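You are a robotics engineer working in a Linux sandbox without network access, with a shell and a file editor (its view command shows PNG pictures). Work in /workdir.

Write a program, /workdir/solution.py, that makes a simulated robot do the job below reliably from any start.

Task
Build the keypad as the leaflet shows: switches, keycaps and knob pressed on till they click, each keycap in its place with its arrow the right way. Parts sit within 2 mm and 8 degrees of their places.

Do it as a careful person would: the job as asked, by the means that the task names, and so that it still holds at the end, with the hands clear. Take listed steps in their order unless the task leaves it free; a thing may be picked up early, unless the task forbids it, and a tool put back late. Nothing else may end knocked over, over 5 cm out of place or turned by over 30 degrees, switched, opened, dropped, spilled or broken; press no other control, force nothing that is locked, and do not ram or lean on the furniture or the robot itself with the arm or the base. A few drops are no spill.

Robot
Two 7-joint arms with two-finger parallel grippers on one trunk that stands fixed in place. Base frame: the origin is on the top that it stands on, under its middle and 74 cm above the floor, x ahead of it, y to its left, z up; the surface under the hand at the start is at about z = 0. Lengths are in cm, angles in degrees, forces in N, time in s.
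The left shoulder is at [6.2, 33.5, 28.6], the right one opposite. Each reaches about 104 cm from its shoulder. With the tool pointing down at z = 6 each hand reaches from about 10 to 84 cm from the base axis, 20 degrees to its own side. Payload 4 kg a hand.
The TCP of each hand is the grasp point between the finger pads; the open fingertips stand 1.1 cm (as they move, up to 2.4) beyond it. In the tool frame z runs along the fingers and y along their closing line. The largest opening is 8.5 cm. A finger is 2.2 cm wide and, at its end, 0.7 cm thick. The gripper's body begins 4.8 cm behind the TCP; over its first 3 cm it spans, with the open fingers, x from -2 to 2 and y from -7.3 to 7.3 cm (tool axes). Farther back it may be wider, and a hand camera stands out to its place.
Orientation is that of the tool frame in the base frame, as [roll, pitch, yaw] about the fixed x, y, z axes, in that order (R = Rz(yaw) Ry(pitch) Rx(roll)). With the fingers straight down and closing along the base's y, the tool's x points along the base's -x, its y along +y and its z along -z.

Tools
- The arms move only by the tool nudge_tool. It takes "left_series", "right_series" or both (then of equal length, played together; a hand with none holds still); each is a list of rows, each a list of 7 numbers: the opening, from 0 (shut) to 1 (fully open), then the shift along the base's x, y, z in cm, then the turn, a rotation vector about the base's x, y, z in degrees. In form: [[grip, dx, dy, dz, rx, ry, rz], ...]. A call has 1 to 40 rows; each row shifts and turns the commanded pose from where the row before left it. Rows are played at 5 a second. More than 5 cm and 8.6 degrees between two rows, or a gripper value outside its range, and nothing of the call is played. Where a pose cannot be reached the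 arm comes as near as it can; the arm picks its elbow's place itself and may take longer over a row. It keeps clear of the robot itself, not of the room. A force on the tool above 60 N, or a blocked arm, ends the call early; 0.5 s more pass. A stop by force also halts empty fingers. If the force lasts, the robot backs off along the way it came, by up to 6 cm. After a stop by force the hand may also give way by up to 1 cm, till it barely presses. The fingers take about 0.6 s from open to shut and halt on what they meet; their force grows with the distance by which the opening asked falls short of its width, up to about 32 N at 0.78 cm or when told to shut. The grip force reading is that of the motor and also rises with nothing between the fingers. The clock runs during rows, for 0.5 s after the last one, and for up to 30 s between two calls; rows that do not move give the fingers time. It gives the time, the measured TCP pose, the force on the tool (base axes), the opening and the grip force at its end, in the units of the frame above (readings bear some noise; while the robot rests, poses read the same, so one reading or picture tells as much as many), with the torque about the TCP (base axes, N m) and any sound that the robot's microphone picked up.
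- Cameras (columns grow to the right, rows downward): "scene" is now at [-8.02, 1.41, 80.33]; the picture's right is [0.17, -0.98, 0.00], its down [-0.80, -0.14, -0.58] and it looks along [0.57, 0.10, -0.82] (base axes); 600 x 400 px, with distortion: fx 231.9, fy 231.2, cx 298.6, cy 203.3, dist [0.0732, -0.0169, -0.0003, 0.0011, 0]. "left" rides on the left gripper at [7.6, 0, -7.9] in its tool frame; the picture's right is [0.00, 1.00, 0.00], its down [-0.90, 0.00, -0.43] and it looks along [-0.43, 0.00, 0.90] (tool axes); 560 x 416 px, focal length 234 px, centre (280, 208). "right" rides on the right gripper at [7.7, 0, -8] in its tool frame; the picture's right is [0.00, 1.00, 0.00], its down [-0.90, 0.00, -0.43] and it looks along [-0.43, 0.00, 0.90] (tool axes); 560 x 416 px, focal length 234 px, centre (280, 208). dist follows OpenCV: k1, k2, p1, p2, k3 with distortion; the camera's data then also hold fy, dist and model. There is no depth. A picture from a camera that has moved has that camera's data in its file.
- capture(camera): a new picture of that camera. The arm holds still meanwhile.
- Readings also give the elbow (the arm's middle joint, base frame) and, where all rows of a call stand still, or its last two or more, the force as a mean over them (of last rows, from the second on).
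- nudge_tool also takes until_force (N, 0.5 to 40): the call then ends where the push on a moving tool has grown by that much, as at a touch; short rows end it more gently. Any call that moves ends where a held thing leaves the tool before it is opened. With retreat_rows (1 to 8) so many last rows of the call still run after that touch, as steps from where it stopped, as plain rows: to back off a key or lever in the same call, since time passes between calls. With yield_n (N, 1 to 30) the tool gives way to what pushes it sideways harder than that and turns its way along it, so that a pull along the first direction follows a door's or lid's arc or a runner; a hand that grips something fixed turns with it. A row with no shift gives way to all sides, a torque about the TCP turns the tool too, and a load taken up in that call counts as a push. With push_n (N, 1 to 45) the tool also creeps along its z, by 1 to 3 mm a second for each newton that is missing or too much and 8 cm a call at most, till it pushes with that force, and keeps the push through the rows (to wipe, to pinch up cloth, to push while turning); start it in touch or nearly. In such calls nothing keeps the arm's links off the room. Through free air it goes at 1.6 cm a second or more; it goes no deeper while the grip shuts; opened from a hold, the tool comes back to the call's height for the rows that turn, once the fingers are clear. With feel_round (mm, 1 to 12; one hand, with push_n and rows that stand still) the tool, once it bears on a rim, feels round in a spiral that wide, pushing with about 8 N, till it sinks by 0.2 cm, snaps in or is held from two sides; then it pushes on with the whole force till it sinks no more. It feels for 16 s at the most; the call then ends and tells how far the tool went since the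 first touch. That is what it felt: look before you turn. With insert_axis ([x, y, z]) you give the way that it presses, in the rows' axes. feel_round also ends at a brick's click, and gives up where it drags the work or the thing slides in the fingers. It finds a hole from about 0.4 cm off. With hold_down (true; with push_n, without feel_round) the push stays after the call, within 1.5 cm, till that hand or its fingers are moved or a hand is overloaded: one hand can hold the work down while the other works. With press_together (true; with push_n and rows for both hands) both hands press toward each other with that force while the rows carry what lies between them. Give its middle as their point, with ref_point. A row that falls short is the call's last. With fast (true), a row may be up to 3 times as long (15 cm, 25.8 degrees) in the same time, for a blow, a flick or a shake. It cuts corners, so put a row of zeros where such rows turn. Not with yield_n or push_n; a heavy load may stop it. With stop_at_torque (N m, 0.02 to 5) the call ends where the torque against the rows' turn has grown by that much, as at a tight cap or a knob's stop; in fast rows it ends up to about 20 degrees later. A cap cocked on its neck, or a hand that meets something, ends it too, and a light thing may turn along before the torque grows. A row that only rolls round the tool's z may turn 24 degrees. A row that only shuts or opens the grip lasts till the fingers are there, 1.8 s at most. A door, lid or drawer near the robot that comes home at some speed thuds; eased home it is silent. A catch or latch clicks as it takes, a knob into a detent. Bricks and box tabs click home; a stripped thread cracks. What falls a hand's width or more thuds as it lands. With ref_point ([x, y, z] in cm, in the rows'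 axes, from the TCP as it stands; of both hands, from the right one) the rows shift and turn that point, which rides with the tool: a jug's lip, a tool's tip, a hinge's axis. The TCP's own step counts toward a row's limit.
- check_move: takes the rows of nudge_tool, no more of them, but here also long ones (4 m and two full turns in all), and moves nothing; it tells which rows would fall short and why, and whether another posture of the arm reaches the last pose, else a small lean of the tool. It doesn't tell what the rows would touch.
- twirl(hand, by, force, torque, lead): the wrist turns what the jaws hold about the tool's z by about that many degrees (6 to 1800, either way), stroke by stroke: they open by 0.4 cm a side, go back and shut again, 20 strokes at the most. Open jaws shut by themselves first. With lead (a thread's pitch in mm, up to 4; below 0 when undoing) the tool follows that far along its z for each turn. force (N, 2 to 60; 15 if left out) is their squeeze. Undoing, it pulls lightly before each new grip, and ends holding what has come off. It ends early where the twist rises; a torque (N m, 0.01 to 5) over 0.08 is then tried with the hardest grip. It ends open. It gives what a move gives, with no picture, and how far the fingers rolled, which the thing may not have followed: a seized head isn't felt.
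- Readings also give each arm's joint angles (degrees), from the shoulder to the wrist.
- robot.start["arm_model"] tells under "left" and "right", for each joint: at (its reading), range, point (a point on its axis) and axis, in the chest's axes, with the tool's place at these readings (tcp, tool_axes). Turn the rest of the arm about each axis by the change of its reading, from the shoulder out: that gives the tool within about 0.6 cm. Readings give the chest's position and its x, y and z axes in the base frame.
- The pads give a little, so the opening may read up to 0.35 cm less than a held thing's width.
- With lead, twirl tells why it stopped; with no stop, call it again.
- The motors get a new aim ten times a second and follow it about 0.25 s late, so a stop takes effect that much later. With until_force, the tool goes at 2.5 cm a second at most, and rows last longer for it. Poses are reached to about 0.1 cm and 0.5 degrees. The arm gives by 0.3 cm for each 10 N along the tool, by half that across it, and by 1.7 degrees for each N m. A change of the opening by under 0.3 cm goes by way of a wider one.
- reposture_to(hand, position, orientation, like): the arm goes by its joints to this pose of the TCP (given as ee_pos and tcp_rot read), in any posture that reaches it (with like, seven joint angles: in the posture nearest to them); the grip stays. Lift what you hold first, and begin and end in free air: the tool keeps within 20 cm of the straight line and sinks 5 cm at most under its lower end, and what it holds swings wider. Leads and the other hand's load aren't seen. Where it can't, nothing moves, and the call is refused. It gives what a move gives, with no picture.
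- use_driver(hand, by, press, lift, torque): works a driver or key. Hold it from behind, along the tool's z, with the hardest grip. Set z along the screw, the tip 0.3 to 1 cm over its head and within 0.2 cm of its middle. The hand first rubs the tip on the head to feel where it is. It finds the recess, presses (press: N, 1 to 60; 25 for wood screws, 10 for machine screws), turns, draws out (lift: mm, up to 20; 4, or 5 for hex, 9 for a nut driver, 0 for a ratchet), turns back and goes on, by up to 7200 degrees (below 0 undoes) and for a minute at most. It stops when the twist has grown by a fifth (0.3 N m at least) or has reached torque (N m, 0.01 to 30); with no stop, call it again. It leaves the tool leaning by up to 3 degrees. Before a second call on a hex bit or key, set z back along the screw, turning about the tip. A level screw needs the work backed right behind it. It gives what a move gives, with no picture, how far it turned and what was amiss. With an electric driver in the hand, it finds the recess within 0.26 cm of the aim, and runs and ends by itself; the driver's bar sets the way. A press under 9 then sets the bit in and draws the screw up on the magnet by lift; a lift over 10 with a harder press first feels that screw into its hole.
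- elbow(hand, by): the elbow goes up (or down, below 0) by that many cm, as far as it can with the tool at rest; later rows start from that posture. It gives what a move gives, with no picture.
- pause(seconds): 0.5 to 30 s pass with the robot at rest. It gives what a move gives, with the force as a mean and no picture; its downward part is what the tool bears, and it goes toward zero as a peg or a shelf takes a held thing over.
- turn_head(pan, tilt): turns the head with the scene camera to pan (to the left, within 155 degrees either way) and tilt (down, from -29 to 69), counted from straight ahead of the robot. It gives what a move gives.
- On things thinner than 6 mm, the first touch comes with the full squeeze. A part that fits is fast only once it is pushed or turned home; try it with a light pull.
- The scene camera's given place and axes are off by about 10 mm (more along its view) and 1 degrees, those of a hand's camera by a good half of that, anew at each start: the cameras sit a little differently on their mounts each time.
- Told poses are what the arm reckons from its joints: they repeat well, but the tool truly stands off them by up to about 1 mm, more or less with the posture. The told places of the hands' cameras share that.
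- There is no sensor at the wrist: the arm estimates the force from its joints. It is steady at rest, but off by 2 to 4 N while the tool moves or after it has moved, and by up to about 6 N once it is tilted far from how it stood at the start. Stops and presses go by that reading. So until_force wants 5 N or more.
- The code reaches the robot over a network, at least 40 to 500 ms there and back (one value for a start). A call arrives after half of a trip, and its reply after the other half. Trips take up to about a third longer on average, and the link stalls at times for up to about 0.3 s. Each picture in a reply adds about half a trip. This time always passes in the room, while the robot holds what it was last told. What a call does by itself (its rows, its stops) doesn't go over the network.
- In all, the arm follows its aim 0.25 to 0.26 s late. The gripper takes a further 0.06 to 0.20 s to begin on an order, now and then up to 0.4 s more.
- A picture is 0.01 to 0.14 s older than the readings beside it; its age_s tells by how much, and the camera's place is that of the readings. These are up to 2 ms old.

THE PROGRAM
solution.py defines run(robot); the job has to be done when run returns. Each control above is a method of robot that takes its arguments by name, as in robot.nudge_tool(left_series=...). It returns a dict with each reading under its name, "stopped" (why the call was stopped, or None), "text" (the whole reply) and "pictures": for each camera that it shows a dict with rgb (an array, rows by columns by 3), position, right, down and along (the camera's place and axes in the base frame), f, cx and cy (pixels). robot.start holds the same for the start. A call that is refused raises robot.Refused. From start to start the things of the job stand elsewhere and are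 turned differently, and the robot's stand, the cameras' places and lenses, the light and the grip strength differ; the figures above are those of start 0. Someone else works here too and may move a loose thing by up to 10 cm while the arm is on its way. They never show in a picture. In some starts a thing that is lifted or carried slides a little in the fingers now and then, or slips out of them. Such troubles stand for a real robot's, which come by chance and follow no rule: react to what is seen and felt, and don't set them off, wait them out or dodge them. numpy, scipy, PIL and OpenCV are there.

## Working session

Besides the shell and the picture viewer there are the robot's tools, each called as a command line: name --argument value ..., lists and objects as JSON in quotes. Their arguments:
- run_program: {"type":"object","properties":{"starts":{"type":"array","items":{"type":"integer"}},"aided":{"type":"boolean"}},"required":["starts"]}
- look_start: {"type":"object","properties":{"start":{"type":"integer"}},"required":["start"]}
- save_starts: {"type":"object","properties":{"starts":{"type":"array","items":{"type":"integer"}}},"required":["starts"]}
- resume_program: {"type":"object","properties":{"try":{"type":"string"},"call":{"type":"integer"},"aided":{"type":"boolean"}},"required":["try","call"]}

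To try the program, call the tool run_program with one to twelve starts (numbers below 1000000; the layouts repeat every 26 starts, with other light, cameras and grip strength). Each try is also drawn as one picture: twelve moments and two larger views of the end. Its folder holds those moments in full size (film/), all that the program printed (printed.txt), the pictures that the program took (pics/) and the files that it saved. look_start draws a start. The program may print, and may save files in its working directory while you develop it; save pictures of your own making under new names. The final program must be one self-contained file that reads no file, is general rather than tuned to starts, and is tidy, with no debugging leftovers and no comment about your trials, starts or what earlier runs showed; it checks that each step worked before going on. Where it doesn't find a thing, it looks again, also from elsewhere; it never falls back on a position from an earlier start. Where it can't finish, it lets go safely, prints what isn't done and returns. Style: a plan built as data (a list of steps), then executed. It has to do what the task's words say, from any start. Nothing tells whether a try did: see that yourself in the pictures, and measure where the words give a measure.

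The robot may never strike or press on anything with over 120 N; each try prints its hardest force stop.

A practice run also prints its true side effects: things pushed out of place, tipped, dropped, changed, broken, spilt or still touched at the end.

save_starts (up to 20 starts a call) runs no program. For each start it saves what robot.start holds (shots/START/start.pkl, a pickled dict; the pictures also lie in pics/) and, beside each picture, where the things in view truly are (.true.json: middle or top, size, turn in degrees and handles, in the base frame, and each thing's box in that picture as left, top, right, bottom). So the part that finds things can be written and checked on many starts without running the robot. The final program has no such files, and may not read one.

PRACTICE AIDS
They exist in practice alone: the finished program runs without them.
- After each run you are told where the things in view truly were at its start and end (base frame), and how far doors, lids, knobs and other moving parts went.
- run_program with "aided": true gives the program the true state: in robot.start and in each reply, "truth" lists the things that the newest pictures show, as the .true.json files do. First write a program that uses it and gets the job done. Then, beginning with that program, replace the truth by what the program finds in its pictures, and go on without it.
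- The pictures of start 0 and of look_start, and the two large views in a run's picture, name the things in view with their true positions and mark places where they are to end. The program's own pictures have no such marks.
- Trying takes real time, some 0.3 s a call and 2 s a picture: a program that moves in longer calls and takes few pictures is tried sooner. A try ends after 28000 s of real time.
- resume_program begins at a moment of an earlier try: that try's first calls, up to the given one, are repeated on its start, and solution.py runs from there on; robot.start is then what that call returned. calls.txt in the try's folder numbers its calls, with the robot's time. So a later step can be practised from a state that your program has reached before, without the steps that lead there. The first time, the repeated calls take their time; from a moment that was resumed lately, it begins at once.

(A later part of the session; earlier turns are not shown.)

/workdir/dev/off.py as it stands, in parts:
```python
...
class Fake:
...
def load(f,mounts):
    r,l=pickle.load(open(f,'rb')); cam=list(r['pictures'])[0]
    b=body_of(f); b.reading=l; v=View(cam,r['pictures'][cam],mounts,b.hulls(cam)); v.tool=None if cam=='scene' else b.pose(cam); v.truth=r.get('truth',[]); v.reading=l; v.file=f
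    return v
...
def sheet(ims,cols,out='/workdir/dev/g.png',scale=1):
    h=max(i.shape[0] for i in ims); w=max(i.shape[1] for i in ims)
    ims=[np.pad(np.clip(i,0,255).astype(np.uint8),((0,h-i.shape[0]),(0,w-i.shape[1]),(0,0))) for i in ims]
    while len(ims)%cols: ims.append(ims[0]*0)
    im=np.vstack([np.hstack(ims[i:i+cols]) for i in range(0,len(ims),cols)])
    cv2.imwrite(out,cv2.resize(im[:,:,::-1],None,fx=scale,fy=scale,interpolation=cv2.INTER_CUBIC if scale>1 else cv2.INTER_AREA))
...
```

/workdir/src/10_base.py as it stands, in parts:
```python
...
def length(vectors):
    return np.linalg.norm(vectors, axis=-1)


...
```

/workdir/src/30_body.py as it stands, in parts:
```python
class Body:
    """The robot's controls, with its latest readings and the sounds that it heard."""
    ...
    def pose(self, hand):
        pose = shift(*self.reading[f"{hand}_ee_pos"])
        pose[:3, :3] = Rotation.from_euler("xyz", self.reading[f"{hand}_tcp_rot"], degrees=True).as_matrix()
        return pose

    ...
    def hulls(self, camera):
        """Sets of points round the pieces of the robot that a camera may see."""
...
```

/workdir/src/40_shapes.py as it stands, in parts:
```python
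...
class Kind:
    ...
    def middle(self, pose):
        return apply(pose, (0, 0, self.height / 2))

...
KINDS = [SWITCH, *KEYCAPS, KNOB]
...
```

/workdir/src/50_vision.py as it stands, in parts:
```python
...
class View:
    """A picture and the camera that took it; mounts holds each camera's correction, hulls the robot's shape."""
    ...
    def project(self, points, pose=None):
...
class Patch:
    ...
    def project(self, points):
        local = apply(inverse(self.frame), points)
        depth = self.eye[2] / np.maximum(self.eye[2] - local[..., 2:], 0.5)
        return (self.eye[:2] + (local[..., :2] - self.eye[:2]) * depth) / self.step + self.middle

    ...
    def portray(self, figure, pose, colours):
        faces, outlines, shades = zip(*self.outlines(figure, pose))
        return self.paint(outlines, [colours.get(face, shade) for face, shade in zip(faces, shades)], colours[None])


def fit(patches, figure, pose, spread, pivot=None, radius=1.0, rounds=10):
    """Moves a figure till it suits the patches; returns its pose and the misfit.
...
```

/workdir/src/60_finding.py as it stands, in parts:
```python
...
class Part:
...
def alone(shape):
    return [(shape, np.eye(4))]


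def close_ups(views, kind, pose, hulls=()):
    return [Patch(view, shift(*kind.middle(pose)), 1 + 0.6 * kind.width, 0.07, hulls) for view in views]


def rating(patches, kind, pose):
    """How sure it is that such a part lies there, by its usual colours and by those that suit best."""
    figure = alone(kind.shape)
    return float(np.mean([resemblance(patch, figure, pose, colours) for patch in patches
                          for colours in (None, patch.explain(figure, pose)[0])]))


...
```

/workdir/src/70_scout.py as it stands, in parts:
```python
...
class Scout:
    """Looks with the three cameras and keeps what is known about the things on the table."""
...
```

```bash
cd /workdir; head -90 runs/014_start33/log.txt | cut -c1-230
```

```text
[23 c12] survey v4 [ 46.5 -16.8] 0 cpu 9
[86 c27] calibrate v9 [ 43.33 -13.95] 0 cpu 13
[132 c43] calibrate v14 [ 43.44 -13.9 ] 0 cpu 16
[153 c51] overlook v17 [ 43.44 -13.9 ] 47 cpu 17
[160 c55] measure v18 [ 43.44 -13.9 ] 47 cpu 18
[160 c55] MOUNT switch -8.65 cpu 18
[173 c59]  inspect v20 [ 34.   -29.25   1.  ] ['switch [ 34.1  -28.72   1.  ] y79 t0 s0.95 true-est [-0.   -0.08  0.  ] yaw -101.0 tilt 0']
[183 c63]   pinpoint v21 pick [0.01 0.03 0.01] switch [ 34.07 -28.72   1.  ] y79 t0 s0.93 true-est [ 0.03 -0.08  0.  ] yaw -101.0 tilt 0
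[192 c69]   picked right work 0 tilt 0 0 op 1.57 [0.02 0.   2.36]
[198 c71]   pinpoint v22 press_on [ 0.01 -0.   -0.  ] switch [ 45.25 -22.39   6.35] y-169 t0 s0.70 true-est [-0.05 -0.01  0.05] yaw 12.0 tilt 4
[198 c71]   case True [ 43.44 -13.89   0.  ] 101.92 [([43.4, -13.9, 1.9], 102.0)]
[203 c74]   feel [-8.72  0.02  2.18] y89.7 t0.3 F[-2.2, 0.1, 1.8]
[206 c76]     nudge_tool stopped None heard snap
[207 c77]   felt True [-8.74  0.02  1.33] y89.6 t0.4 F[-4.4, -1.2, 16.4] ['snap']
[212 c81]   pinpoint v23 confirm [-0.02  0.07  0.03] switch [ 45.22 -22.43   2.4 ] y103 t0 s0.95 true-est [-0.02  0.03  0.  ] yaw 13.0 tilt 0
[212 c81] MOUNT switch -6.15 cpu 25
[228 c86]  inspect v25 [ 23.5 -29.5   1. ] ['switch [ 24.46 -29.32   1.  ] y11 t0 s0.98 true-est [-0.06  0.02  0.  ] yaw 101.0 tilt 0']
[253 c97]   pinpoint v26 pick [0.14 0.05 0.02] switch [ 24.32 -29.29   1.  ] y11 t0 s0.93 true-est [ 0.08 -0.01  0.  ] yaw 101.0 tilt 0
[262 c103]   picked left work 0 tilt 0 0 op 1.52 [ 0.01 -0.    2.38]
[272 c106]   pinpoint v27 press_on [-0.04 -0.08 -0.04] switch [ 44.71 -19.86   6.39] y-166 t0 s0.80 true-est [-0.01  0.06  0.01] yaw -78.0 tilt 1
[272 c106]   case True [ 43.31 -13.93   0.  ] 101.52 [([43.4, -13.9, 1.9], 102.0)]
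[277 c109]   feel [-6.05 -0.04  2.08] y90.0 t0.4 F[1.0, 0.1, -1.4]
[280 c111]     nudge_tool stopped None heard snap
[280 c112]   felt True [-6.18 -0.05  1.4 ] y90.0 t0.2 F[2.0, 1.4, 7.7] ['snap']
[285 c116]   pinpoint v28 confirm [-0.02  0.05  0.03] switch [ 44.52 -20.02   2.4 ] y99 t0 s0.95 true-est [0.08 0.02 0.  ] yaw -81.0 tilt 0
[285 c116] MOUNT switch -3.6500000000000004 cpu 27
[309 c126]  inspect v30 [ 44.75 -48.5    1.  ] ['switch [ 44.52 -46.98   1.  ] y10 t0 s0.96 true-est [-0.02 -0.02  0.  ] yaw 10.0 tilt 0']
[318 c130]   pinpoint v31 pick [0.01 0.06 0.03] switch [ 44.49 -46.92   1.  ] y10 t0 s0.93 true-est [ 0.01 -0.08  0.  ] yaw 10.0 tilt 0
[327 c136]   picked right work 0 tilt 0 0 op 1.57 [-0.09  0.    2.39]
[336 c139]   pinpoint v32 press_on [0.03 0.03 0.01] switch [ 44.06 -17.52   6.4 ] y-170 t0 s0.75 true-est [-0.06  0.02  0.  ] yaw -169.0 tilt 2
[336 c139]   case True [ 43.43 -13.9    0.  ] 101.69 [([43.4, -13.9, 1.9], 101.0)]
[340 c142]   feel [-3.7  -0.02  2.15] y90.0 t0.4 F[0.1, 0.1, 1.5]
[343 c144]     nudge_tool stopped None heard snap
[344 c145]   felt True [-3.74 -0.03  1.37] y90.0 t0.5 F[-4.6, -1.9, 15.4] ['snap']
[349 c149]   pinpoint v33 confirm [-0.03  0.03  0.01] switch [ 44.14 -17.51   2.4 ] y103 t0 s0.94 true-est [-0.04  0.01  0.  ] yaw -167.0 tilt 0
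[349 c149] MOUNT switch -1.1500000000000004 cpu 33
[364 c154]  inspect v35 [ 29.   -45.25   1.  ] ['switch [ 29.43 -44.32   1.  ] y41 t0 s0.92 true-est [-0.03  0.02  0.  ] yaw -139.0 tilt 0']
[370 c158]   pinpoint v36 pick [0.   0.01 0.  ] switch [ 29.43 -44.32   1.  ] y42 t0 s0.88 true-est [-0.03  0.02  0.  ] yaw -139.0 tilt 0
[379 c164]   picked right work 0 tilt 0 0 op 1.52 [ 0.01 -0.    2.45]
[385 c167]   pinpoint v37 press_on [0.02 0.01 0.01] switch [ 43.69 -15.04   6.4 ] y-168 t0 s0.77 true-est [-0.09  0.04  0.  ] yaw 12.0 tilt 1
[385 c167]   case True [ 43.42 -13.9    0.  ] 101.73 [([43.4, -13.9, 1.9], 101.0)]
[390 c170]   feel [-1.14 -0.04  2.08] y90.4 t0.4 F[-0.4, 0.6, 3.3]
[393 c172]     nudge_tool stopped None heard snap
[394 c173]   felt True [-1.2  -0.03  1.35] y90.4 t0.1 F[-3.6, -2.4, 13.8] ['snap']
[399 c177]   pinpoint v38 confirm [0.01 0.01 0.  ] switch [ 43.67 -15.03   2.4 ] y102 t0 s0.93 true-est [-0.07 -0.07  0.  ] yaw 12.0 tilt 0
[399 c177] MOUNT switch 1.3499999999999996 cpu 36
[402 c179] look_round v39 [ 43.42 -13.9 ] 47 cpu 36
[412 c183] overlook v40 [ 43.42 -13.9 ] 40 cpu 37
[424 c189]  inspect v42 [38.75 -3.25  1.  ] []
[447 c193]  inspect v44 [47.75  4.25  1.  ] ['knob [49.12  4.79  0.9 ] y0 t0 s0.89 true-est [-0.02 -0.09  0.  ] yaw 79.0 tilt 0']
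[466 c197]  inspect v46 [41.25 -2.75  1.  ] []
[487 c201]  inspect v48 [ 48.25 -25.     1.  ] []
[502 c205]  inspect v50 [ 44.34 -30.81   1.8 ] ['switch [ 44.34 -30.76   1.8 ] y1 t0 s0.98 true-est [-0.04 -0.04  0.  ] yaw 90.0 tilt 0']
[533 c209]   pinpoint v51 pick [-0.01  0.03  0.01] switch [ 44.34 -30.79   1.8 ] y1 t0 s0.94 true-est [-0.04 -0.01  0.  ] yaw 90.0 tilt 0
[542 c215]   picked right work 0 tilt 0 0 op 1.52 [0.05 0.   2.41]
[544 c217]   pinpoint v52 press_on [0.04 0.03 0.01] switch [ 43.18 -12.56   6.41] y10 t0 s0.78 true-est [-0.08 -0.04 -0.01] yaw 102.0 tilt 1
[544 c217]   case True [ 43.47 -13.89   0.  ] 101.76 [([43.4, -13.9, 1.9], 101.0)]
[549 c220]   feel [ 1.36 -0.06  2.09] y-90.0 t0.0 F[-1.4, 1.0, 2.8]
[552 c222]     nudge_tool stopped None heard snap
[553 c223]   felt True [ 1.28 -0.02  1.4 ] y-90.1 t0.1 F[-3.3, -3.9, 14.7] ['snap']
[557 c227]   pinpoint v53 confirm [-0.    0.01  0.01] switch [ 43.2  -12.58   2.4 ] y103 t0 s0.91 true-est [-0.1  -0.02  0.  ] yaw 103.0 tilt 0
[557 c227] MOUNT switch 3.8499999999999996 cpu 100
[568 c232]  inspect v55 [ 44.34 -34.96   1.8 ] ['switch [ 44.33 -34.96   1.8 ] y0 t0 s0.91 true-est [-0.03 -0.04 -0.  ] yaw 90.0 tilt 0']
[585 c236]   pinpoint v56 pick [0. 0. 0.] switch [ 44.33 -34.97   1.8 ] y0 t0 s0.93 true-est [-0.03 -0.03 -0.  ] yaw 90.0 tilt 0
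[594 c242]   picked right work 0 tilt 0 0 op 1.52 [-0.05  0.    2.4 ]
[602 c245]   pinpoint v57 press_on [0. 0. 0.] switch [ 42.65 -10.09   6.4 ] y-78 t0 s0.75 true-est [-0.05 -0.11  0.  ] yaw 11.0 tilt 0
[602 c245]   case True [ 43.43 -13.88   0.  ] 101.73 [([43.4, -13.9, 1.9], 101.0)]
[606 c248]   feel [3.81 0.01 2.04] y179.8 t0.4 F[-1.6, 1.6, 1.7]
[609 c250]     nudge_tool stopped None heard snap
[610 c251]   felt True [ 3.87 -0.03  1.39] y179.8 t0.4 F[-3.9, -1.2, 11.7] ['snap']
[615 c255]   pinpoint v58 confirm [-0.01  0.01  0.01] switch [ 42.65 -10.1    2.4 ] y102 t0 s0.94 true-est [ 0.05 -0.1   0.  ] yaw 11.0 tilt 0
[615 c255] MOUNT blue keycap -8.65 cpu 114
[629 c260]  inspect v60 [30.5 24.   1. ] ['blue k [31.6  23.67  0.6 ] y-60 t0 s0.97 true-est [ 0.   -0.07  0.  ] yaw -60.0 tilt 0']
[642 c264]   pinpoint v61 pick [0.04 0.01 0.  ] blue k [31.56 23.66  0.6 ] y-60 t0 s0.94 true-est [ 0.04 -0.06  0.  ] yaw -60.0 tilt 0
[651 c270]   picked right work 0 tilt 0 0 op 2.0 [-0.02 -0.    1.99]
[664 c274]   pinpoint v62 press_on [0.   0.02 0.01] blue k [ 45.19 -22.29   7.24] y102 t0 s0.77 true-est [-0.09 -0.01  0.06] yaw 102.0 tilt 1
[664 c274]   case True [ 43.43 -13.88   0.  ] 101.68 [([43.4, -13.9, 1.9], 101.0)]
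[669 c277]   feel [-8.67  0.02  3.27] y-0.1 t0.4 F[-2.3, 0.2, 3.3]
[672 c279]     nudge_tool stopped None heard snap
[673 c280]     nudge_tool stopped None heard pop
[673 c280]   felt True [-8.69 -0.06  2.53] y-0.1 t0.2 F[-1.6, -0.9, 13.3] ['snap', 'pop']
[678 c284]   pinpoint v63 confirm [ 0.02 -0.01 -0.  ] blue k [ 45.19 -22.34   3.2 ] y101 t0 s0.93 true-est [ 0.01 -0.06  0.  ] yaw 101.0 tilt 0
[682 c287]   feel [-8.64  0.02  4.63] y-0.4 t180.0 F[-1.5, -0.1, 0.9]
[686 c290]   felt True [-8.65 -0.09  3.76] y-0.4 t179.9 F[-4.6, -0.4, 12.6] ['snap', 'pop']
[689 c293]   pinpoint v64 confirm [0.02 0.01 0.01] blue k [ 45.2  -22.36   3.2 ] y101 t0 s0.93 true-est [-0.1  -0.04  0.  ] yaw 101.0 tilt 0
[693 c296]   feel [-8.63  0.    4.56] y-0.4 t180.0 F[-2.8, -0.1, 2.7]
[698 c299]   felt True [-8.62 -0.1   3.77] y-0.4 t179.9 F[-4.7, 0.5, 12.6] ['snap', 'pop']
[700 c302]   pinpoint v65 confirm [0.04 0.01 0.  ] blue k [ 45.22 -22.35   3.2 ] y101 t0 s0.93 true-est [-0.02 -0.05  0.  ] yaw 101.0 tilt 0
[705 c305]   feel [-8.61  0.06  4.63] y-0.4 t180.0 F[-1.1, 1.5, 2.4]
[709 c308]   felt True [-8.64 -0.    3.74] y-0.4 t179.8 F[-3.7, 0.2, 16.1] ['snap', 'pop']
```

```bash
cd /workdir && sed -n '91,125p' runs/014_start33/log.txt | cut -c1-200; echo; grep -n -A28 'MOUNT blue' runs/014_start44/log.txt | head -40| cut -c1-200; echo;  grep -n -B3 -A6 "heard" runs/009_start22/printed.txt | cut -c1-150 | head -70
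```

```text
[712 c310]   ! mount the blue keycap is not on its seat
[712 c310] RECOVER False
[714 c312] MOUNT blue keycap -8.65 cpu 122
[723 c316]  inspect v67 [ 45.18 -22.35   3.2 ] ['blue k [ 45.16 -22.32   3.2 ] y101 t1 s0.88 true-est [ 0.04 -0.08  0.  ] yaw 100.0 tilt 0']
[754 c320]   pinpoint v68 pick [0.03 0.02 0.01] blue k [ 45.19 -22.34   3.2 ] y101 t1 s0.92 true-est [ 0.01 -0.06  0.  ] yaw 100.0 tilt 0
[763 c326]   picked right work 0 tilt 1 0 op 1.95 [-0.    0.    2.16]
[764 c328]   pinpoint v69 press_on [0.07 0.12 0.06] blue k [ 45.24 -22.42   7.19] y104 t0 s0.76 true-est [-0.14  0.02  0.01] yaw 102.0 tilt 4
[764 c328]   case True [ 43.46 -13.86   0.  ] 101.82 [([43.4, -13.9, 1.9], 102.0)]
[770 c331]   feel [-8.73  0.01  3.18] y-0.4 t0.1 F[-2.1, 1.1, 2.8]
[774 c334]   felt True [-8.74 -0.12  2.53] y-0.4 t0.5 F[-1.2, -2.5, 12.9] []
[778 c338]   pinpoint v70 confirm [0.04 0.02 0.01] blue k [ 45.27 -22.34   3.2 ] y101 t0 s0.93 true-est [-0.07 -0.06  0.  ] yaw 100.0 tilt 0
[782 c341]   feel [-8.6  -0.07  4.58] y-2.9 t179.8 F[-2.4, 1.0, 3.4]
[787 c344]   felt True [-8.55 -0.12  3.75] y-2.9 t179.7 F[-4.6, 0.5, 14.3] []
[790 c347]   pinpoint v71 confirm [0.01 0.02 0.01] blue k [ 45.25 -22.35   3.2 ] y101 t0 s0.94 true-est [-0.05 -0.05  0.  ] yaw 100.0 tilt 0
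[794 c350]   feel [-8.62 -0.04  4.58] y-2.9 t179.8 F[-2.2, 0.2, 1.5]
[798 c353]   felt True [-8.61 -0.11  3.75] y-2.9 t179.8 F[-5.1, -0.6, 13.6] []
[801 c356]   pinpoint v72 confirm [ 0.04 -0.01 -0.  ] blue k [ 45.27 -22.32   3.2 ] y101 t0 s0.93 true-est [-0.07  0.02  0.  ] yaw 100.0 tilt 1
[805 c359]   feel [-8.66  0.    4.59] y-2.9 t179.8 F[-1.4, 2.7, 1.6]
[810 c362]   felt True [-8.64 -0.05  3.74] y-2.9 t179.8 F[-3.4, -0.5, 13.2] []
[812 c364]   ! mount the blue keycap is not on its seat
[812 c364] RECOVER False
[815 c366] MOUNT blue keycap -8.65 cpu 147
[826 c370]  inspect v74 [ 45.23 -22.33   3.2 ] []
[841 c372] look_round v75 [ 43.46 -13.86] 38 cpu 159
[846 c375] overlook v76 [ 43.46 -13.86] 34 cpu 160
[851 c378] look_round v77 [ 43.46 -13.86] 35 cpu 160
[857 c381] look_round v78 [ 43.46 -13.86] 28 cpu 160
[861 c384] look_round v79 [ 43.46 -13.86] 33 cpu 161
[866 c387] look_round v80 [ 43.46 -13.86] 34 cpu 161
[868 c389] look_round v81 [ 43.46 -13.86] 33 cpu 161
[880 c395] look_round v82 [ 43.46 -13.86] 35 cpu 161
[884 c398] look_round v83 [ 43.46 -13.86] 38 cpu 162
[890 c401] look_round v84 [ 43.46 -13.86] 44 cpu 162
[893 c403] look_round v85 [ 43.46 -13.86] 39 cpu 162
[896 c405] look_round v86 [ 43.46 -13.86] 47 cpu 162

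164:[1126 c510] MOUNT blue keycap -8.65 cpu 294
165-[1132 c514]  inspect v112 [36.81 13.76  0.6 ] ['blue k [36.68 13.75  0.6 ] y-142 t0 s0.98 true-est [ 0.02 -0.05  0.  ] yaw -143.0 tilt 0']
166-[1140 c518]   pinpoint v113 pick [-0.02  0.02  0.01] blue k [36.72 13.75  0.6 ] y-143 t0 s0.95 true-est [-0.02 -0.05  0.  ] yaw -143.0 tilt 0
167-[1148 c524]   picked right work 0 tilt 0 0 op 1.96 [-0.05 -0.    2.08]
168-[1163 c526]   pinpoint v114 press_on [0.02 0.   0.  ] blue k [49.36  8.62  7.16] y-68 t0 s0.71 true-est [ 0.04 -0.02  0.04] yaw -68.0 tilt 0
169-[1163 c526]   case True [52.75  0.64  0.  ] -67.37 [([52.8, 0.6, 1.9], -68.0)]
170-[1167 c529]   feel [-8.61  0.02  3.31] y0.1 t0.4 F[-0.4, 0.8, -1.5]
171-[1171 c532]   felt True [-8.63 -0.06  2.21] y0.1 t0.2 F[-4.0, -4.1, 10.1] []
172-[1175 c536]   pinpoint v115 confirm [ 0.01 -0.22 -0.1 ] blue k [49.51  8.4   3.2 ] y-67 t0 s0.88 true-est [-0.11  0.1  -0.4 ] yaw -67.0 tilt 0
173-[1179 c539]   feel [-8.69 -0.02  4.68] y0.2 t179.7 F[-0.8, 1.3, 0.9]
174-[1184 c542]   felt True [-8.68  0.01  3.39] y0.2 t179.7 F[-2.2, -1.0, 8.2] []
175-[1186 c545]   pinpoint v116 confirm [ 0.08 -0.22 -0.1 ] blue k [49.45  8.37  3.2 ] y-66 t0 s0.85 true-est [-0.05  0.13 -0.4 ] yaw -67.0 tilt 0
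176-[1190 c548]   feel [-8.57  0.    4.56] y0.2 t179.6 F[0.2, 1.1, 0.2]
177-[1196 c552]   felt True [-8.64  0.03  3.38] y0.2 t179.9 F[-2.9, 1.4, 7.3] []
178-[1198 c555]   pinpoint v117 confirm [ 0.04 -0.22 -0.1 ] blue k [49.48  8.39  3.2 ] y-67 t0 s0.87 true-est [-0.08  0.21 -0.4 ] yaw -67.0 tilt 0
179-[1202 c558]   feel [-8.61 -0.03  4.6 ] y0.2 t179.8 F[-0.2, 1.5, 0.7]
180-[1206 c561]   felt True [-8.63  0.05  3.39] y0.2 t179.7 F[-3.3, -2.1, 7.4] []
181-[1209 c563]   ! mount the blue keycap is not on its seat
182-[1209 c563] RECOVER False
183:[1211 c565] MOUNT blue keycap -8.65 cpu 300
184-[1223 c569]  inspect v119 [49.42  8.62  3.2 ] []
185-[1244 c571] look_round v120 [52.75  0.64] 29 cpu 318
186-[1253 c575] overlook v121 [52.75  0.64] 24 cpu 319
187-[1259 c578] look_round v122 [52.75  0.64] 23 cpu 319
188-[1263 c581] look_round v123 [52.75  0.64] 27 cpu 319
189-[1267 c584] look_round v124 [52.75  0.64] 28 cpu 319
190-[1270 c586] look_round v125 [52.75  0.64] 29 cpu 320
191-[1276 c591] look_round v126 [52.75  0.64] 30 cpu 320
192-[1280 c594] look_round v127 [52.75  0.64] 37 cpu 320
193-[1285 c597] look_round v128 [52.75  0.64] 35 cpu 320
194-[1291 c599] look_round v129 [52.75  0.64] 37 cpu 320
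195-[1291 c599] sweep v129 [52.75  0.64] 37 cpu 320
196-[1308 c605]  inspect v131 [ 38.25 -41.75   1.  ] []
197-[1308 c605]   ! mount no blue keycap was found
198-[1308 c605] RECOVER False
199:[1311 c606] MOUNT blue keycap -8.65 cpu 324
200-[1314 c608] look_round v132 [52.75  0.64] 30 cpu 324
201-[1318 c611] overlook v133 [52.75  0.64] 23 cpu 324
202-[1326 c614] look_round v134 [52.75  0.64] 27 cpu 325
203-[1329 c617] look_round v135 [52.75  0.64] 29 cpu 325

16-trial 0 0.18 5.1 -> [-0.    0.06  5.1 ] [2.5, -3.3, 0.0] None  1.51
17-trial 0 0.18 4.95 -> [-0.02  0.09  5.03] [2.8, -4.2, -0.4] None  1.51
18-trial 0 0.18 4.8 -> [-0.01  0.05  4.9 ] [3.6, -3.8, 0.8] None  1.51
19:     {'heard': 'snap'}
20-trial 0 0.18 4.65 -> [0.   0.03 4.78] [3.1, -4.8, 2.2] snap  1.51
21-trial 0 0.18 4.5 -> [0.   0.03 4.78] [1.9, -5.0, 5.1] None  1.51
22-trial 0 0.18 4.35 -> [0.   0.03 4.77] [0.8, -5.6, 8.3] None  1.51
23-trial 0 0.18 4.2 -> [-0.01  0.04  4.77] [0.2, -6.2, 10.7] None  1.55
24-go 187.6 [50.99, -3.63, 4.76] [179.4, -0.5, 38.8] F [1.3, -1.0, -1.3] op 3.02 0.0 
25-go 189.4 [50.89, -3.44, 8.74] [179.7, -0.1, 38.9] F [1.0, -0.9, 1.3] op 3.02 0.0 
--
51-trial 0 0.12 5.65 -> [-0.04  0.05  5.74] [0.9, -4.5, 1.1] None  2.81
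52-trial 0 0.12 5.5 -> [-0.06  0.05  5.5 ] [0.6, -4.7, 1.4] None  2.81
53-trial 0 0.12 5.35 -> [-0.06  0.05  5.47] [-0.4, -5.5, 3.5] None  2.81
54:     {'heard': 'snap'}
55-trial 0 0.12 5.2 -> [-0.06  0.08  5.34] [0.1, -4.8, 3.3] snap  2.81
56-trial 0 0.12 5.05 -> [-0.06  0.08  5.34] [-0.7, -5.8, 5.0] None  2.81
57-trial 0 0.12 4.9 -> [-0.06  0.08  5.34] [-1.7, -6.4, 7.6] None  2.81
58-trial 0 0.12 4.75 -> [-0.06  0.08  5.34] [-3.1, -7.0, 11.1] None  2.81
59-go 244.8 [60.02, 3.71, 5.33] [179.8, 0.0, 39.1] F [1.3, -0.3, 0.5] op 4.32 0.1 
60-go 245.6 [60.01, 3.78, 8.57] [179.8, 0.0, 39.1] F [0.6, -0.5, 0.1] op 4.32 0.0 
```

```bash
cd /workdir && sed -n '6,164p' runs/014_start44/log.txt | grep -v -E ' feel |case True|confirm|heard snap' | cut -c1-190 | head -120
```

```text
[139 c54] MOUNT switch -8.65 cpu 18
[147 c58]  inspect v20 [ 59.5  -29.75   1.  ] ['switch [ 59.39 -29.22   1.  ] y66 t0 s0.97 true-est [0.01 0.02 0.  ] yaw 156.0 tilt 0']
[152 c62]   pinpoint v21 pick [-0.02  0.06  0.03] switch [ 59.43 -29.16   1.  ] y67 t0 s0.94 true-est [-0.03 -0.04  0.  ] yaw 156.0 tilt 0
[161 c68]   picked right work 0 tilt 0 0 op 1.52 [-0.02 -0.    2.38]
[164 c71]   pinpoint v22 press_on [0.   0.07 0.03] switch [49.72  8.81  6.38] y113 t0 s0.70 true-est [ 0.08 -0.01  0.12] yaw -158.0 tilt 0
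[172 c77]   felt True [-8.69  0.02  1.35] y-179.8 t0.3 F[-3.6, -2.3, 10.5] ['snap']
[176 c81] MOUNT switch -6.15 cpu 21
[189 c86]  inspect v25 [ 32.75 -33.25   1.  ] ['switch [ 32.95 -32.79   1.  ] y-4 t0 s0.95 true-est [ 0.05 -0.01  0.  ] yaw -94.0 tilt 0']
[194 c90]   pinpoint v26 pick [0.   0.01 0.01] switch [ 32.93 -32.79   1.  ] y-4 t0 s0.94 true-est [ 0.07 -0.01  0.  ] yaw -94.0 tilt 0
[202 c96]   picked right work 0 tilt 0 0 op 1.56 [-0.05  0.    2.4 ]
[209 c99]   pinpoint v27 press_on [0.02 0.05 0.02] switch [50.58  6.61  6.32] y-71 t0 s0.71 true-est [ 0.02 -0.01  0.08] yaw -159.0 tilt 4
[217 c105]   felt True [-6.22  0.02  1.33] y0.1 t0.4 F[-2.6, 1.0, 6.9] ['snap']
[221 c109] MOUNT switch -3.6500000000000004 cpu 24
[234 c114]  inspect v30 [ 69.   -21.75   1.  ] ['switch [ 68.34 -22.37   1.  ] y68 t0 s0.95 true-est [-0.04 -0.03  0.  ] yaw 68.0 tilt 0']
[240 c118]   pinpoint v31 pick [ 0.02 -0.   -0.  ] switch [ 68.32 -22.37   1.  ] y69 t0 s0.93 true-est [-0.02 -0.03  0.  ] yaw 68.0 tilt 0
[248 c124]   picked right work 0 tilt 0 0 op 1.56 [0.02 0.   2.45]
[251 c127]   pinpoint v32 press_on None NONE true-est [-0.05  0.06 -0.02] yaw 111.0 tilt 1
[251 c127]   ! mount the switch has moved in the fingers
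[251 c127] RECOVER True
[260 c135]   felt True [  2.66 -11.62  -0.01] y179.9 t0.1 F[0.3, -1.7, 2.0] ['snap']
[265 c139] MOUNT switch -3.6500000000000004 cpu 27
[274 c143]  inspect v34 [43.07 -6.02  0.99] ['switch [43.05 -6.03  1.  ] y22 t0 s0.96 true-est [0.05 0.03 0.  ] yaw 111.0 tilt 0']
[281 c147]   pinpoint v35 pick [0.04 0.01 0.01] switch [43.05 -6.07  1.  ] y23 t0 s0.90 true-est [0.05 0.07 0.  ] yaw 111.0 tilt 0
[289 c153]   picked right work 0 tilt 0 0 op 1.52 [-0.03 -0.    2.41]
[295 c155]   pinpoint v36 press_on None NONE true-est [0.03 0.01 0.02] yaw 21.0 tilt 1
[295 c155]   ! mount the switch has moved in the fingers
[295 c155] RECOVER True
[308 c166]   felt True [22.08 -3.18 -0.03] y30.1 t0.4 F[0.0, -1.3, 2.0] ['snap']
[313 c170] MOUNT switch -3.6500000000000004 cpu 32
[320 c174]  inspect v38 [ 58.   -21.02   0.97] ['switch [ 58.   -21.04   1.  ] y52 t0 s0.97 true-est [-0.    0.04  0.  ] yaw 52.0 tilt 0']
[327 c178]   pinpoint v39 pick [0.02 0.01 0.  ] switch [ 57.99 -21.02   1.  ] y51 t0 s0.94 true-est [0.01 0.02 0.  ] yaw 52.0 tilt 0
[335 c184]   picked right work 0 tilt 0 0 op 1.52 [-0.03 -0.    2.41]
[338 c187]   pinpoint v40 press_on None NONE true-est [ 0.04  0.07 -0.  ] yaw 111.0 tilt 0
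[338 c187]   ! mount the switch has moved in the fingers
[338 c187] RECOVER True
[349 c195]   felt True [  9.35 -11.01  -0.02] y119.9 t0.1 F[-0.4, -0.4, 3.3] ['snap']
[354 c199] MOUNT switch -3.6500000000000004 cpu 36
[364 c203]  inspect v42 [ 46.07 -12.03   0.98] ['switch [ 46.05 -12.03   1.  ] y53 t0 s0.96 true-est [-0.05  0.03 -0.  ] yaw 51.0 tilt 0']
[370 c207]   pinpoint v43 pick [0.01 0.01 0.  ] switch [ 46.06 -12.05   1.  ] y51 t0 s0.95 true-est [-0.06  0.05 -0.  ] yaw 51.0 tilt 0
[379 c213]   picked right work 0 tilt 0 0 op 1.56 [-0.01  0.    2.44]
[386 c215]   pinpoint v44 press_on None NONE true-est [0.04 0.06 0.07] yaw -68.0 tilt 1
[386 c215]   ! mount the switch has moved in the fingers
[386 c215] RECOVER True
[399 c227]   felt True [24.95 -4.26 -0.02] y0.0 t0.1 F[0.3, -0.8, 1.2] ['snap']
[404 c231] MOUNT switch -3.6500000000000004 cpu 39
[409 c235]  inspect v46 [ 58.04 -24.09   0.98] ['switch [ 58.08 -24.08   1.  ] y22 t0 s0.96 true-est [ 0.02 -0.02  0.  ] yaw -68.0 tilt 0']
[426 c239]   pinpoint v47 pick [-0.01  0.06  0.03] switch [ 58.09 -24.14   1.  ] y21 t0 s0.94 true-est [0.01 0.04 0.  ] yaw -68.0 tilt 0
[434 c245]   picked right work 0 tilt 0 0 op 1.56 [0.06 0.   2.35]
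[437 c248]   pinpoint v48 press_on [ 0.03 -0.05 -0.03] switch [51.59  4.2   6.39] y23 t0 s0.71 true-est [-0.09 -0.    0.01] yaw -68.0 tilt 1
[445 c254]   felt True [-3.67  0.04  1.35] y89.8 t0.5 F[-2.1, -0.9, 7.8] ['snap']
[449 c258] MOUNT switch -1.1500000000000004 cpu 43
[458 c263]  inspect v51 [ 64.96 -16.35   1.  ] ['switch [ 65.01 -16.33   1.  ] y-3 t0 s0.92 true-est [-0.01  0.03  0.  ] yaw -93.0 tilt 0']
[464 c267]   pinpoint v52 pick [0.01 0.01 0.01] switch [ 64.99 -16.34   1.  ] y-3 t0 s0.93 true-est [0.01 0.04 0.  ] yaw -93.0 tilt 0
[473 c273]   picked right work 0 tilt 0 0 op 1.56 [ 0.02 -0.    2.32]
[479 c276]   pinpoint v53 press_on None NONE true-est [0.01 0.02 0.01] yaw -159.0 tilt 1
[479 c276]   ! mount the switch has moved in the fingers
[479 c276] RECOVER True
[489 c283]   felt True [ -0.19 -10.56  -0.01] y60.5 t0.5 F[1.5, 0.0, 2.0] ['snap']
[494 c287] MOUNT switch -1.1500000000000004 cpu 45
[505 c291]  inspect v55 [42.99 -2.97  0.99] ['switch [43.02 -2.97  1.  ] y-8 t0 s0.97 true-est [-0.02  0.07  0.  ] yaw -98.0 tilt 0']
[512 c295]   pinpoint v56 pick [-0.01 -0.04 -0.02] switch [42.98 -2.97  1.  ] y-8 t0 s0.89 true-est [0.02 0.07 0.  ] yaw -98.0 tilt 0
[520 c301]   picked right work 0 tilt 0 0 op 1.52 [-0.01 -0.    2.4 ]
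[524 c303]   pinpoint v57 press_on [0.02 0.01 0.01] switch [52.58  1.74  6.38] y-68 t0 s0.70 true-est [ 0.02 -0.04  0.02] yaw -159.0 tilt 1
[532 c309]   felt True [-1.21  0.    1.37] y-0.3 t0.2 F[-3.6, 0.6, 9.5] ['snap']
[536 c313] MOUNT switch 1.3499999999999996 cpu 50
[538 c315] look_round v59 [52.93  0.67] 47 cpu 50
[545 c319] overlook v60 [52.93  0.67] 34 cpu 51
[563 c326]  inspect v62 [36.5  6.5  1. ] ['knob [35.38  6.33  0.9 ] y1 t0 s0.93 true-est [0.02 0.07 0.  ] yaw 61.0 tilt 0']
[581 c330]  inspect v64 [46.75 10.5   1.  ] ['switch [49.76  8.75  2.47] y20 t5 s0.95 true-est [ 0.04  0.05 -0.07] yaw -160.0 tilt 0']
[596 c334]   pinpoint v65 pick [0.03 0.01 0.  ] switch [49.78  8.77  2.47] y20 t5 s0.89 true-est [ 0.02  0.03 -0.07] yaw -160.0 tilt 0
[602 c339]     nudge_tool stopped None heard pop
[604 c340]   picked right work 21 tilt 0 5 op 2.08 [-0.21  0.    2.24]
[612 c346]   felt True [ -0.21 -10.65   0.09] y88.9 t4.6 F[1.0, 0.0, 4.5] ['snap', 'pop']
[626 c353]  inspect v67 [43.   -2.97  1.09] ['switch [43.01 -2.99  1.  ] y20 t0 s0.96 true-est [-0.01 -0.01  0.  ] yaw -159.0 tilt 0']
[631 c357]   pinpoint v68 pick [0.02 0.03 0.01] switch [42.99 -3.02  1.  ] y22 t0 s0.89 true-est [0.01 0.02 0.  ] yaw -159.0 tilt 0
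[639 c363]   picked right work 0 tilt 0 0 op 1.56 [ 0.06 -0.    2.36]
[645 c365]   pinpoint v69 press_on [0.01 0.1  0.05] switch [53.42 -0.66  6.36] y111 t0 s0.77 true-est [-0.02  0.06  0.04] yaw -69.0 tilt 1
[653 c371]   felt True [1.34 0.02 1.38] y179.8 t0.1 F[-2.7, -3.1, 8.7] ['snap']
[657 c375] MOUNT switch 3.8499999999999996 cpu 67
[659 c377] look_round v71 [52.9   0.62] 38 cpu 68
[666 c381] overlook v72 [52.9   0.62] 30 cpu 68
[684 c387]  inspect v74 [51.5  11.75  1.  ] []
[702 c391]  inspect v76 [47.75 19.    1.  ] ['red ke [47.   19.98  0.6 ] y106 t0 s0.98 true-est [-0.1   0.02  0.  ] yaw 106.0 tilt 0']
[713 c395]  inspect v78 [46.5   9.75  1.  ] []
[728 c399]  inspect v80 [50.69  6.38  2.48] []
[753 c403]  inspect v82 [52.55  1.74  2.4 ] ['switch [51.65  4.1   2.43] y20 t3 s0.93 true-est [-0.15  0.   -0.03] yaw -70.0 tilt 0']
[753 c403]   ! pick no hand gets at the switch
[753 c403]   ! mount no hand gets at the switch
[753 c403] RECOVER False
[769 c405] MOUNT switch 3.8499999999999996 cpu 121
[782 c409]  inspect v84 [51.65  4.1   2.43] ['switch [52.53  1.74  2.43] y20 t5 s0.82 true-est [-0.03 -0.04 -0.03] yaw -159.0 tilt 0', 'switch [51.75  4.11  2.54] y-160 t14 s0.91 true-est [-
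[782 c409]   ! pick no hand gets at the switch
[782 c409]   ! mount no hand gets at the switch
[782 c409] RECOVER False
[806 c410] MOUNT switch 3.8499999999999996 cpu 145
[812 c414]  inspect v86 [50.76  6.4   2.4 ] ['switch [50.75  6.39  2.42] y-155 t1 s0.96 true-est [-0.15  0.01 -0.02] yaw -155.0 tilt 0']
[812 c414]   ! pick no hand gets at the switch
[812 c414]   ! mount no hand gets at the switch
[812 c414] RECOVER False
[829 c415] MOUNT switch 3.8499999999999996 cpu 162
[839 c419]  inspect v88 [50.75  6.39  2.42] ['switch [51.63  4.1   2.41] y19 t1 s0.90 true-est [-0.13 -0.   -0.01] yaw -70.0 tilt 0', 'switch [50.76  6.45  2.43] y-155 t3 s0.88 true-est [-0.
[839 c419]   ! pick no hand gets at the switch
[839 c419]   ! mount no hand gets at the switch
[839 c419] RECOVER False
[865 c420] MOUNT switch 3.8499999999999996 cpu 188
[878 c424]  inspect v90 [51.63  4.1   2.41] ['switch [51.67  4.09  2.35] y-160 t2 s0.89 true-est [-0.17  0.01  0.05] yaw -70.0 tilt 0', 'switch [50.69  6.43  2.42] y25 t8 s0.92 true-est [-0.
[878 c424]   ! pick no hand gets at the switch
[878 c424]   ! mount no hand gets at the switch
[878 c424] RECOVER False
[909 c425] MOUNT switch 3.8499999999999996 cpu 223
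[918 c429]  inspect v92 [50.69  6.43  2.42] []
[942 c433]  inspect v94 [35.5  26.39  1.  ] ['orange [34.04 28.75  0.6 ] y-90 t0 s0.97 true-est [-0.14 -0.05  0.  ] yaw -90.0 tilt 0']
[948 c435] look_round v95 [52.9   0.62] 32 cpu 239
[953 c438] overlook v96 [52.9   0.62] 26 cpu 239
[966 c444]  inspect v98 [51.5  11.75  1.  ] []
[990 c448]  inspect v100 [36.25  8.25  1.  ] ['knob [35.48  6.38  0.9 ] y1 t0 s0.85 true-est [-0.08  0.02  0.  ] yaw 61.0 tilt 0']
[1001 c452]  inspect v102 [46.25  9.75  1.  ] []
[1018 c456]  inspect v104 [50.71  6.42  2.36] ['switch [50.63  6.38  2.47] y23 t19 s0.80 true-est [-0.03  0.02 -0.07] yaw -155.0 tilt 0']
[1059 c467]   pinpoint v105 pick [ 0.14 -0.11 -0.05] switch [50.52  6.24  2.47] y29 t19 s0.86 true-est [ 0.08  0.16 -0.07] yaw -155.0 tilt 0
[1065 c471]     nudge_tool stopped None heard pop
```

```bash
cd /workdir && cat > dev/log.py <<'E'
exec(open('/workdir/dev/off.py').read())
KN={k.name:k for k in KINDS}
class Run:
    def __init__(s,d):
        s.d=d if d.startswith('/') else glob.glob(f'/workdir/runs/{d}')[0]; s.caps=pickle.load(open(s.d+'/caps.pkl','rb')); s.start=int(s.d.split('start')[1]); s.body=Body(Fake(s.start))
    def view(s,n):
        c=s.caps[n]; pic=dict(c['picture'],rgb=cv2.imread(f'{s.d}/v{n:03d}.png')[...,::-1].copy()); s.body.reading=c['reading']
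        v=View(c['camera'],pic,c['mounts'],s.body.hulls(c['camera'])); v.truth=c['truth']; v.c=c; v.number=n
        v.tool=None if c['camera']=='scene' else s.body.pose(c['camera'])
        return v
    def scout(s,n):
        c=s.caps[n]; s.body.reading=c['reading']; sc=Scout(s.body); sc.mounts=c['mounts']; sc.doubt=0.9
        for k in ('case','tray','leaflet','table'): setattr(sc,k,c[k])
        sc.seated=[(KN[k],x) for k,x in c['seated']]; sc.parts=[Part(KN[k],p,q) for k,p,q in c['parts']]
        return sc
def crop(v,p,r=45,k=2,t=''):
    u=v.project(p); im=cv2.getRectSubPix(v.rgb,(2*r,2*r),tuple(map(float,np.round(u)+.5))); im=cv2.resize(im,None,fx=k,fy=k,interpolation=cv2.INTER_CUBIC)
    cv2.putText(im,str(t),(2,12),0,0.45,(255,255,0)); return im
E
cat > dev/t23.py <<'E'
exec(open('dev/log.py').read())
ims=[]
for d in ('014_start51','014_start44','014_start33'):
    r=Run(d); k=0
    for n,c in enumerate(r.caps):
        if c['who'][-1]=='press_on' and (k<3 or 'cap' in c['held'][0]):
            k+=1; v=r.view(n); kind=KN[c['held'][0]]; pose=v.tool@c['held'][1]
            cp=close_ups([v],kind,pose); pose,_=fit(cp,alone(kind.shape),pose,(1,1,0,0,0,20),cp[0].frame); p=cp[0]
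            big=lambda i:cv2.resize(i,(180,180),interpolation=cv2.INTER_CUBIC)
            ims+=[crop(v,kind.middle(pose),36,2.5,f'{r.start} v{n} {rating(cp,kind,pose):.2f}'),big(p.image*(0.5+0.5*p.valid)+(1-p.valid)*(60,0,0)),big(p.portray(alone(kind.shape),pose,{None:p.ground}))]
sheet(ims[:36],6)
E
python dev/t23.py
```

```text
(no output)
```

View /workdir/dev/g.png

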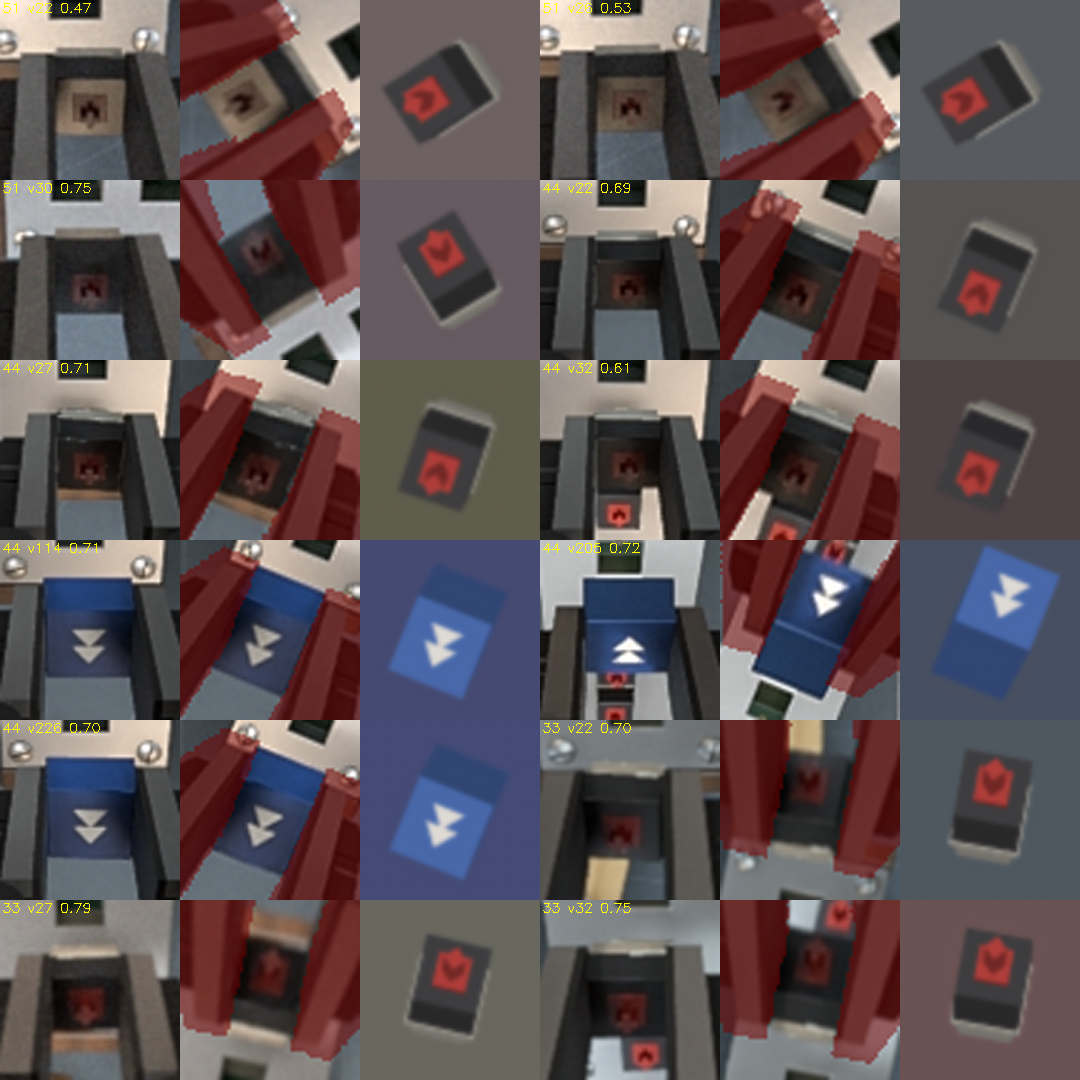

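```bash
cd /workdir && cat > dev/t24.py <<'E'
exec(open('dev/log.py').read())
r=Run('014_start33')
for n in (62,63,64,68,69,70,72,74):
    print(n,[(x['name'],x['centre'],x['yaw'],x['tilt']) for x in r.caps[n]['truth'] if length(np.subtract(x['centre'][:2],(45.2,-22.3)))<1.5])
ims=[crop(r.view(n),(45.2,-22.3,z),70,2,n) for n,z in ((62,5),(69,5),(63,3),(66,3),(67,3),(74,3))]
sheet(ims,3)
E
python dev/t24.py; grep -E 'press_on|left the|picked' runs/014_start51/log.txt | cut -c1-170
```

```text
62 [('blue keycap', [45.1, -22.3, 7.3], 102.0, 1), ('key switch', [45.1, -22.4, 2.4], 13.0, 0)]
63 [('blue keycap', [45.2, -22.4, 3.2], 101.0, 0), ('key switch', [45.2, -22.4, 2.4], 12.0, 0)]
64 [('blue keycap', [45.1, -22.4, 3.2], 101.0, 0), ('key switch', [45.1, -22.4, 2.4], 12.0, 0)]
68 [('blue keycap', [45.2, -22.4, 3.2], 100.0, 0), ('key switch', [45.2, -22.4, 2.4], 12.0, 0)]
69 [('blue keycap', [45.1, -22.4, 7.2], 102.0, 4), ('key switch', [45.1, -22.4, 6.4], 14.0, 4)]
70 [('blue keycap', [45.2, -22.4, 3.2], 100.0, 0), ('key switch', [45.2, -22.4, 2.4], 12.0, 0)]
72 [('blue keycap', [45.2, -22.3, 3.2], 100.0, 1), ('key switch', [45.2, -22.3, 2.4], 12.0, 1)]
74 [('blue keycap', [45.2, -22.3, 3.2], 100.0, 1), ('key switch', [45.2, -22.3, 2.4], 12.0, 1)]
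[186 c70]   picked right work 0 tilt 0 0 op 1.56 [0.02 0.   2.39]
[192 c73]   pinpoint v22 press_on None NONE true-est [-0.05  0.01  0.1 ] yaw 148.0 tilt 3
[241 c99]   picked right work 0 tilt 0 0 op 1.56 [-0.01 -0.    2.43]
[246 c101]   pinpoint v26 press_on None NONE true-est [ 0.03 -0.03 -0.  ] yaw -121.0 tilt 0
[283 c126]   picked right work 0 tilt 0 0 op 1.56 [-0.06  0.    2.37]
[291 c128]   pinpoint v30 press_on [-0.02 -0.08 -0.04] switch [55.51 -0.24  6.43] y-121 t0 s0.75 true-est [-0.01 -0.06 -0.13] yaw 149.0 tilt 1
[326 c151]   picked right work 0 tilt 0 0 op 1.56 [-0.04  0.    2.45]
[330 c153]   pinpoint v35 press_on None NONE true-est [ 0.04 -0.05 -0.09] yaw -30.0 tilt 0
[366 c178]   picked right work 0 tilt 0 0 op 1.52 [0.1  0.   2.36]
[373 c180]   pinpoint v39 press_on None NONE true-est [ 0.06 -0.    0.06] yaw -121.0 tilt 1
[419 c206]   picked right work 0 tilt 0 0 op 1.56 [-0.03  0.    2.39]
[422 c207]     reposture_to stopped stopped (right hand): the held thing left the tool; the commanded pose is now the measured one heard None
[422 c207]   ! mount stopped (right hand): the held thing left the tool; the commanded pose is now the measured one
[466 c227]   picked right work 0 tilt 0 0 op 1.52 [-0.02 -0.    2.43]
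[471 c229]   pinpoint v48 press_on None NONE true-est [-0.03 -0.    0.  ] yaw 58.0 tilt 1
[514 c255]   picked right work 0 tilt 0 0 op 1.56 [0.02 0.   2.33]
[524 c257]   pinpoint v52 press_on [-0.01  0.04  0.02] switch [57.65 -1.57  6.32] y-121 t0 s0.70 true-est [ 0.05 -0.03 -0.02] yaw -32.0 tilt 1
[539 c261]   pinpoint v54 press_on None NONE true-est [ 0.04 -0.1  -0.13] yaw 149.0 tilt 1
[580 c288]   picked right work 0 tilt 0 0 op 1.56 [-0.04  0.    2.31]
[582 c290]   pinpoint v58 press_on None NONE true-est [ 0.03 -0.08  0.05] yaw -122.0 tilt 1
[619 c316]   picked right work 0 tilt 0 0 op 1.52 [ 0.02 -0.    2.37]
[625 c319]   pinpoint v62 press_on None NONE true-est [ 0.09 -0.01  0.01] yaw 149.0 tilt 1
[673 c346]   picked right work 0 tilt 15 15 op 1.52 [-0.81 -0.    2.52]
[687 c349]   pinpoint v66 press_on None NONE true-est [ 0.09 -0.07  0.01] yaw -32.0 tilt 1
```

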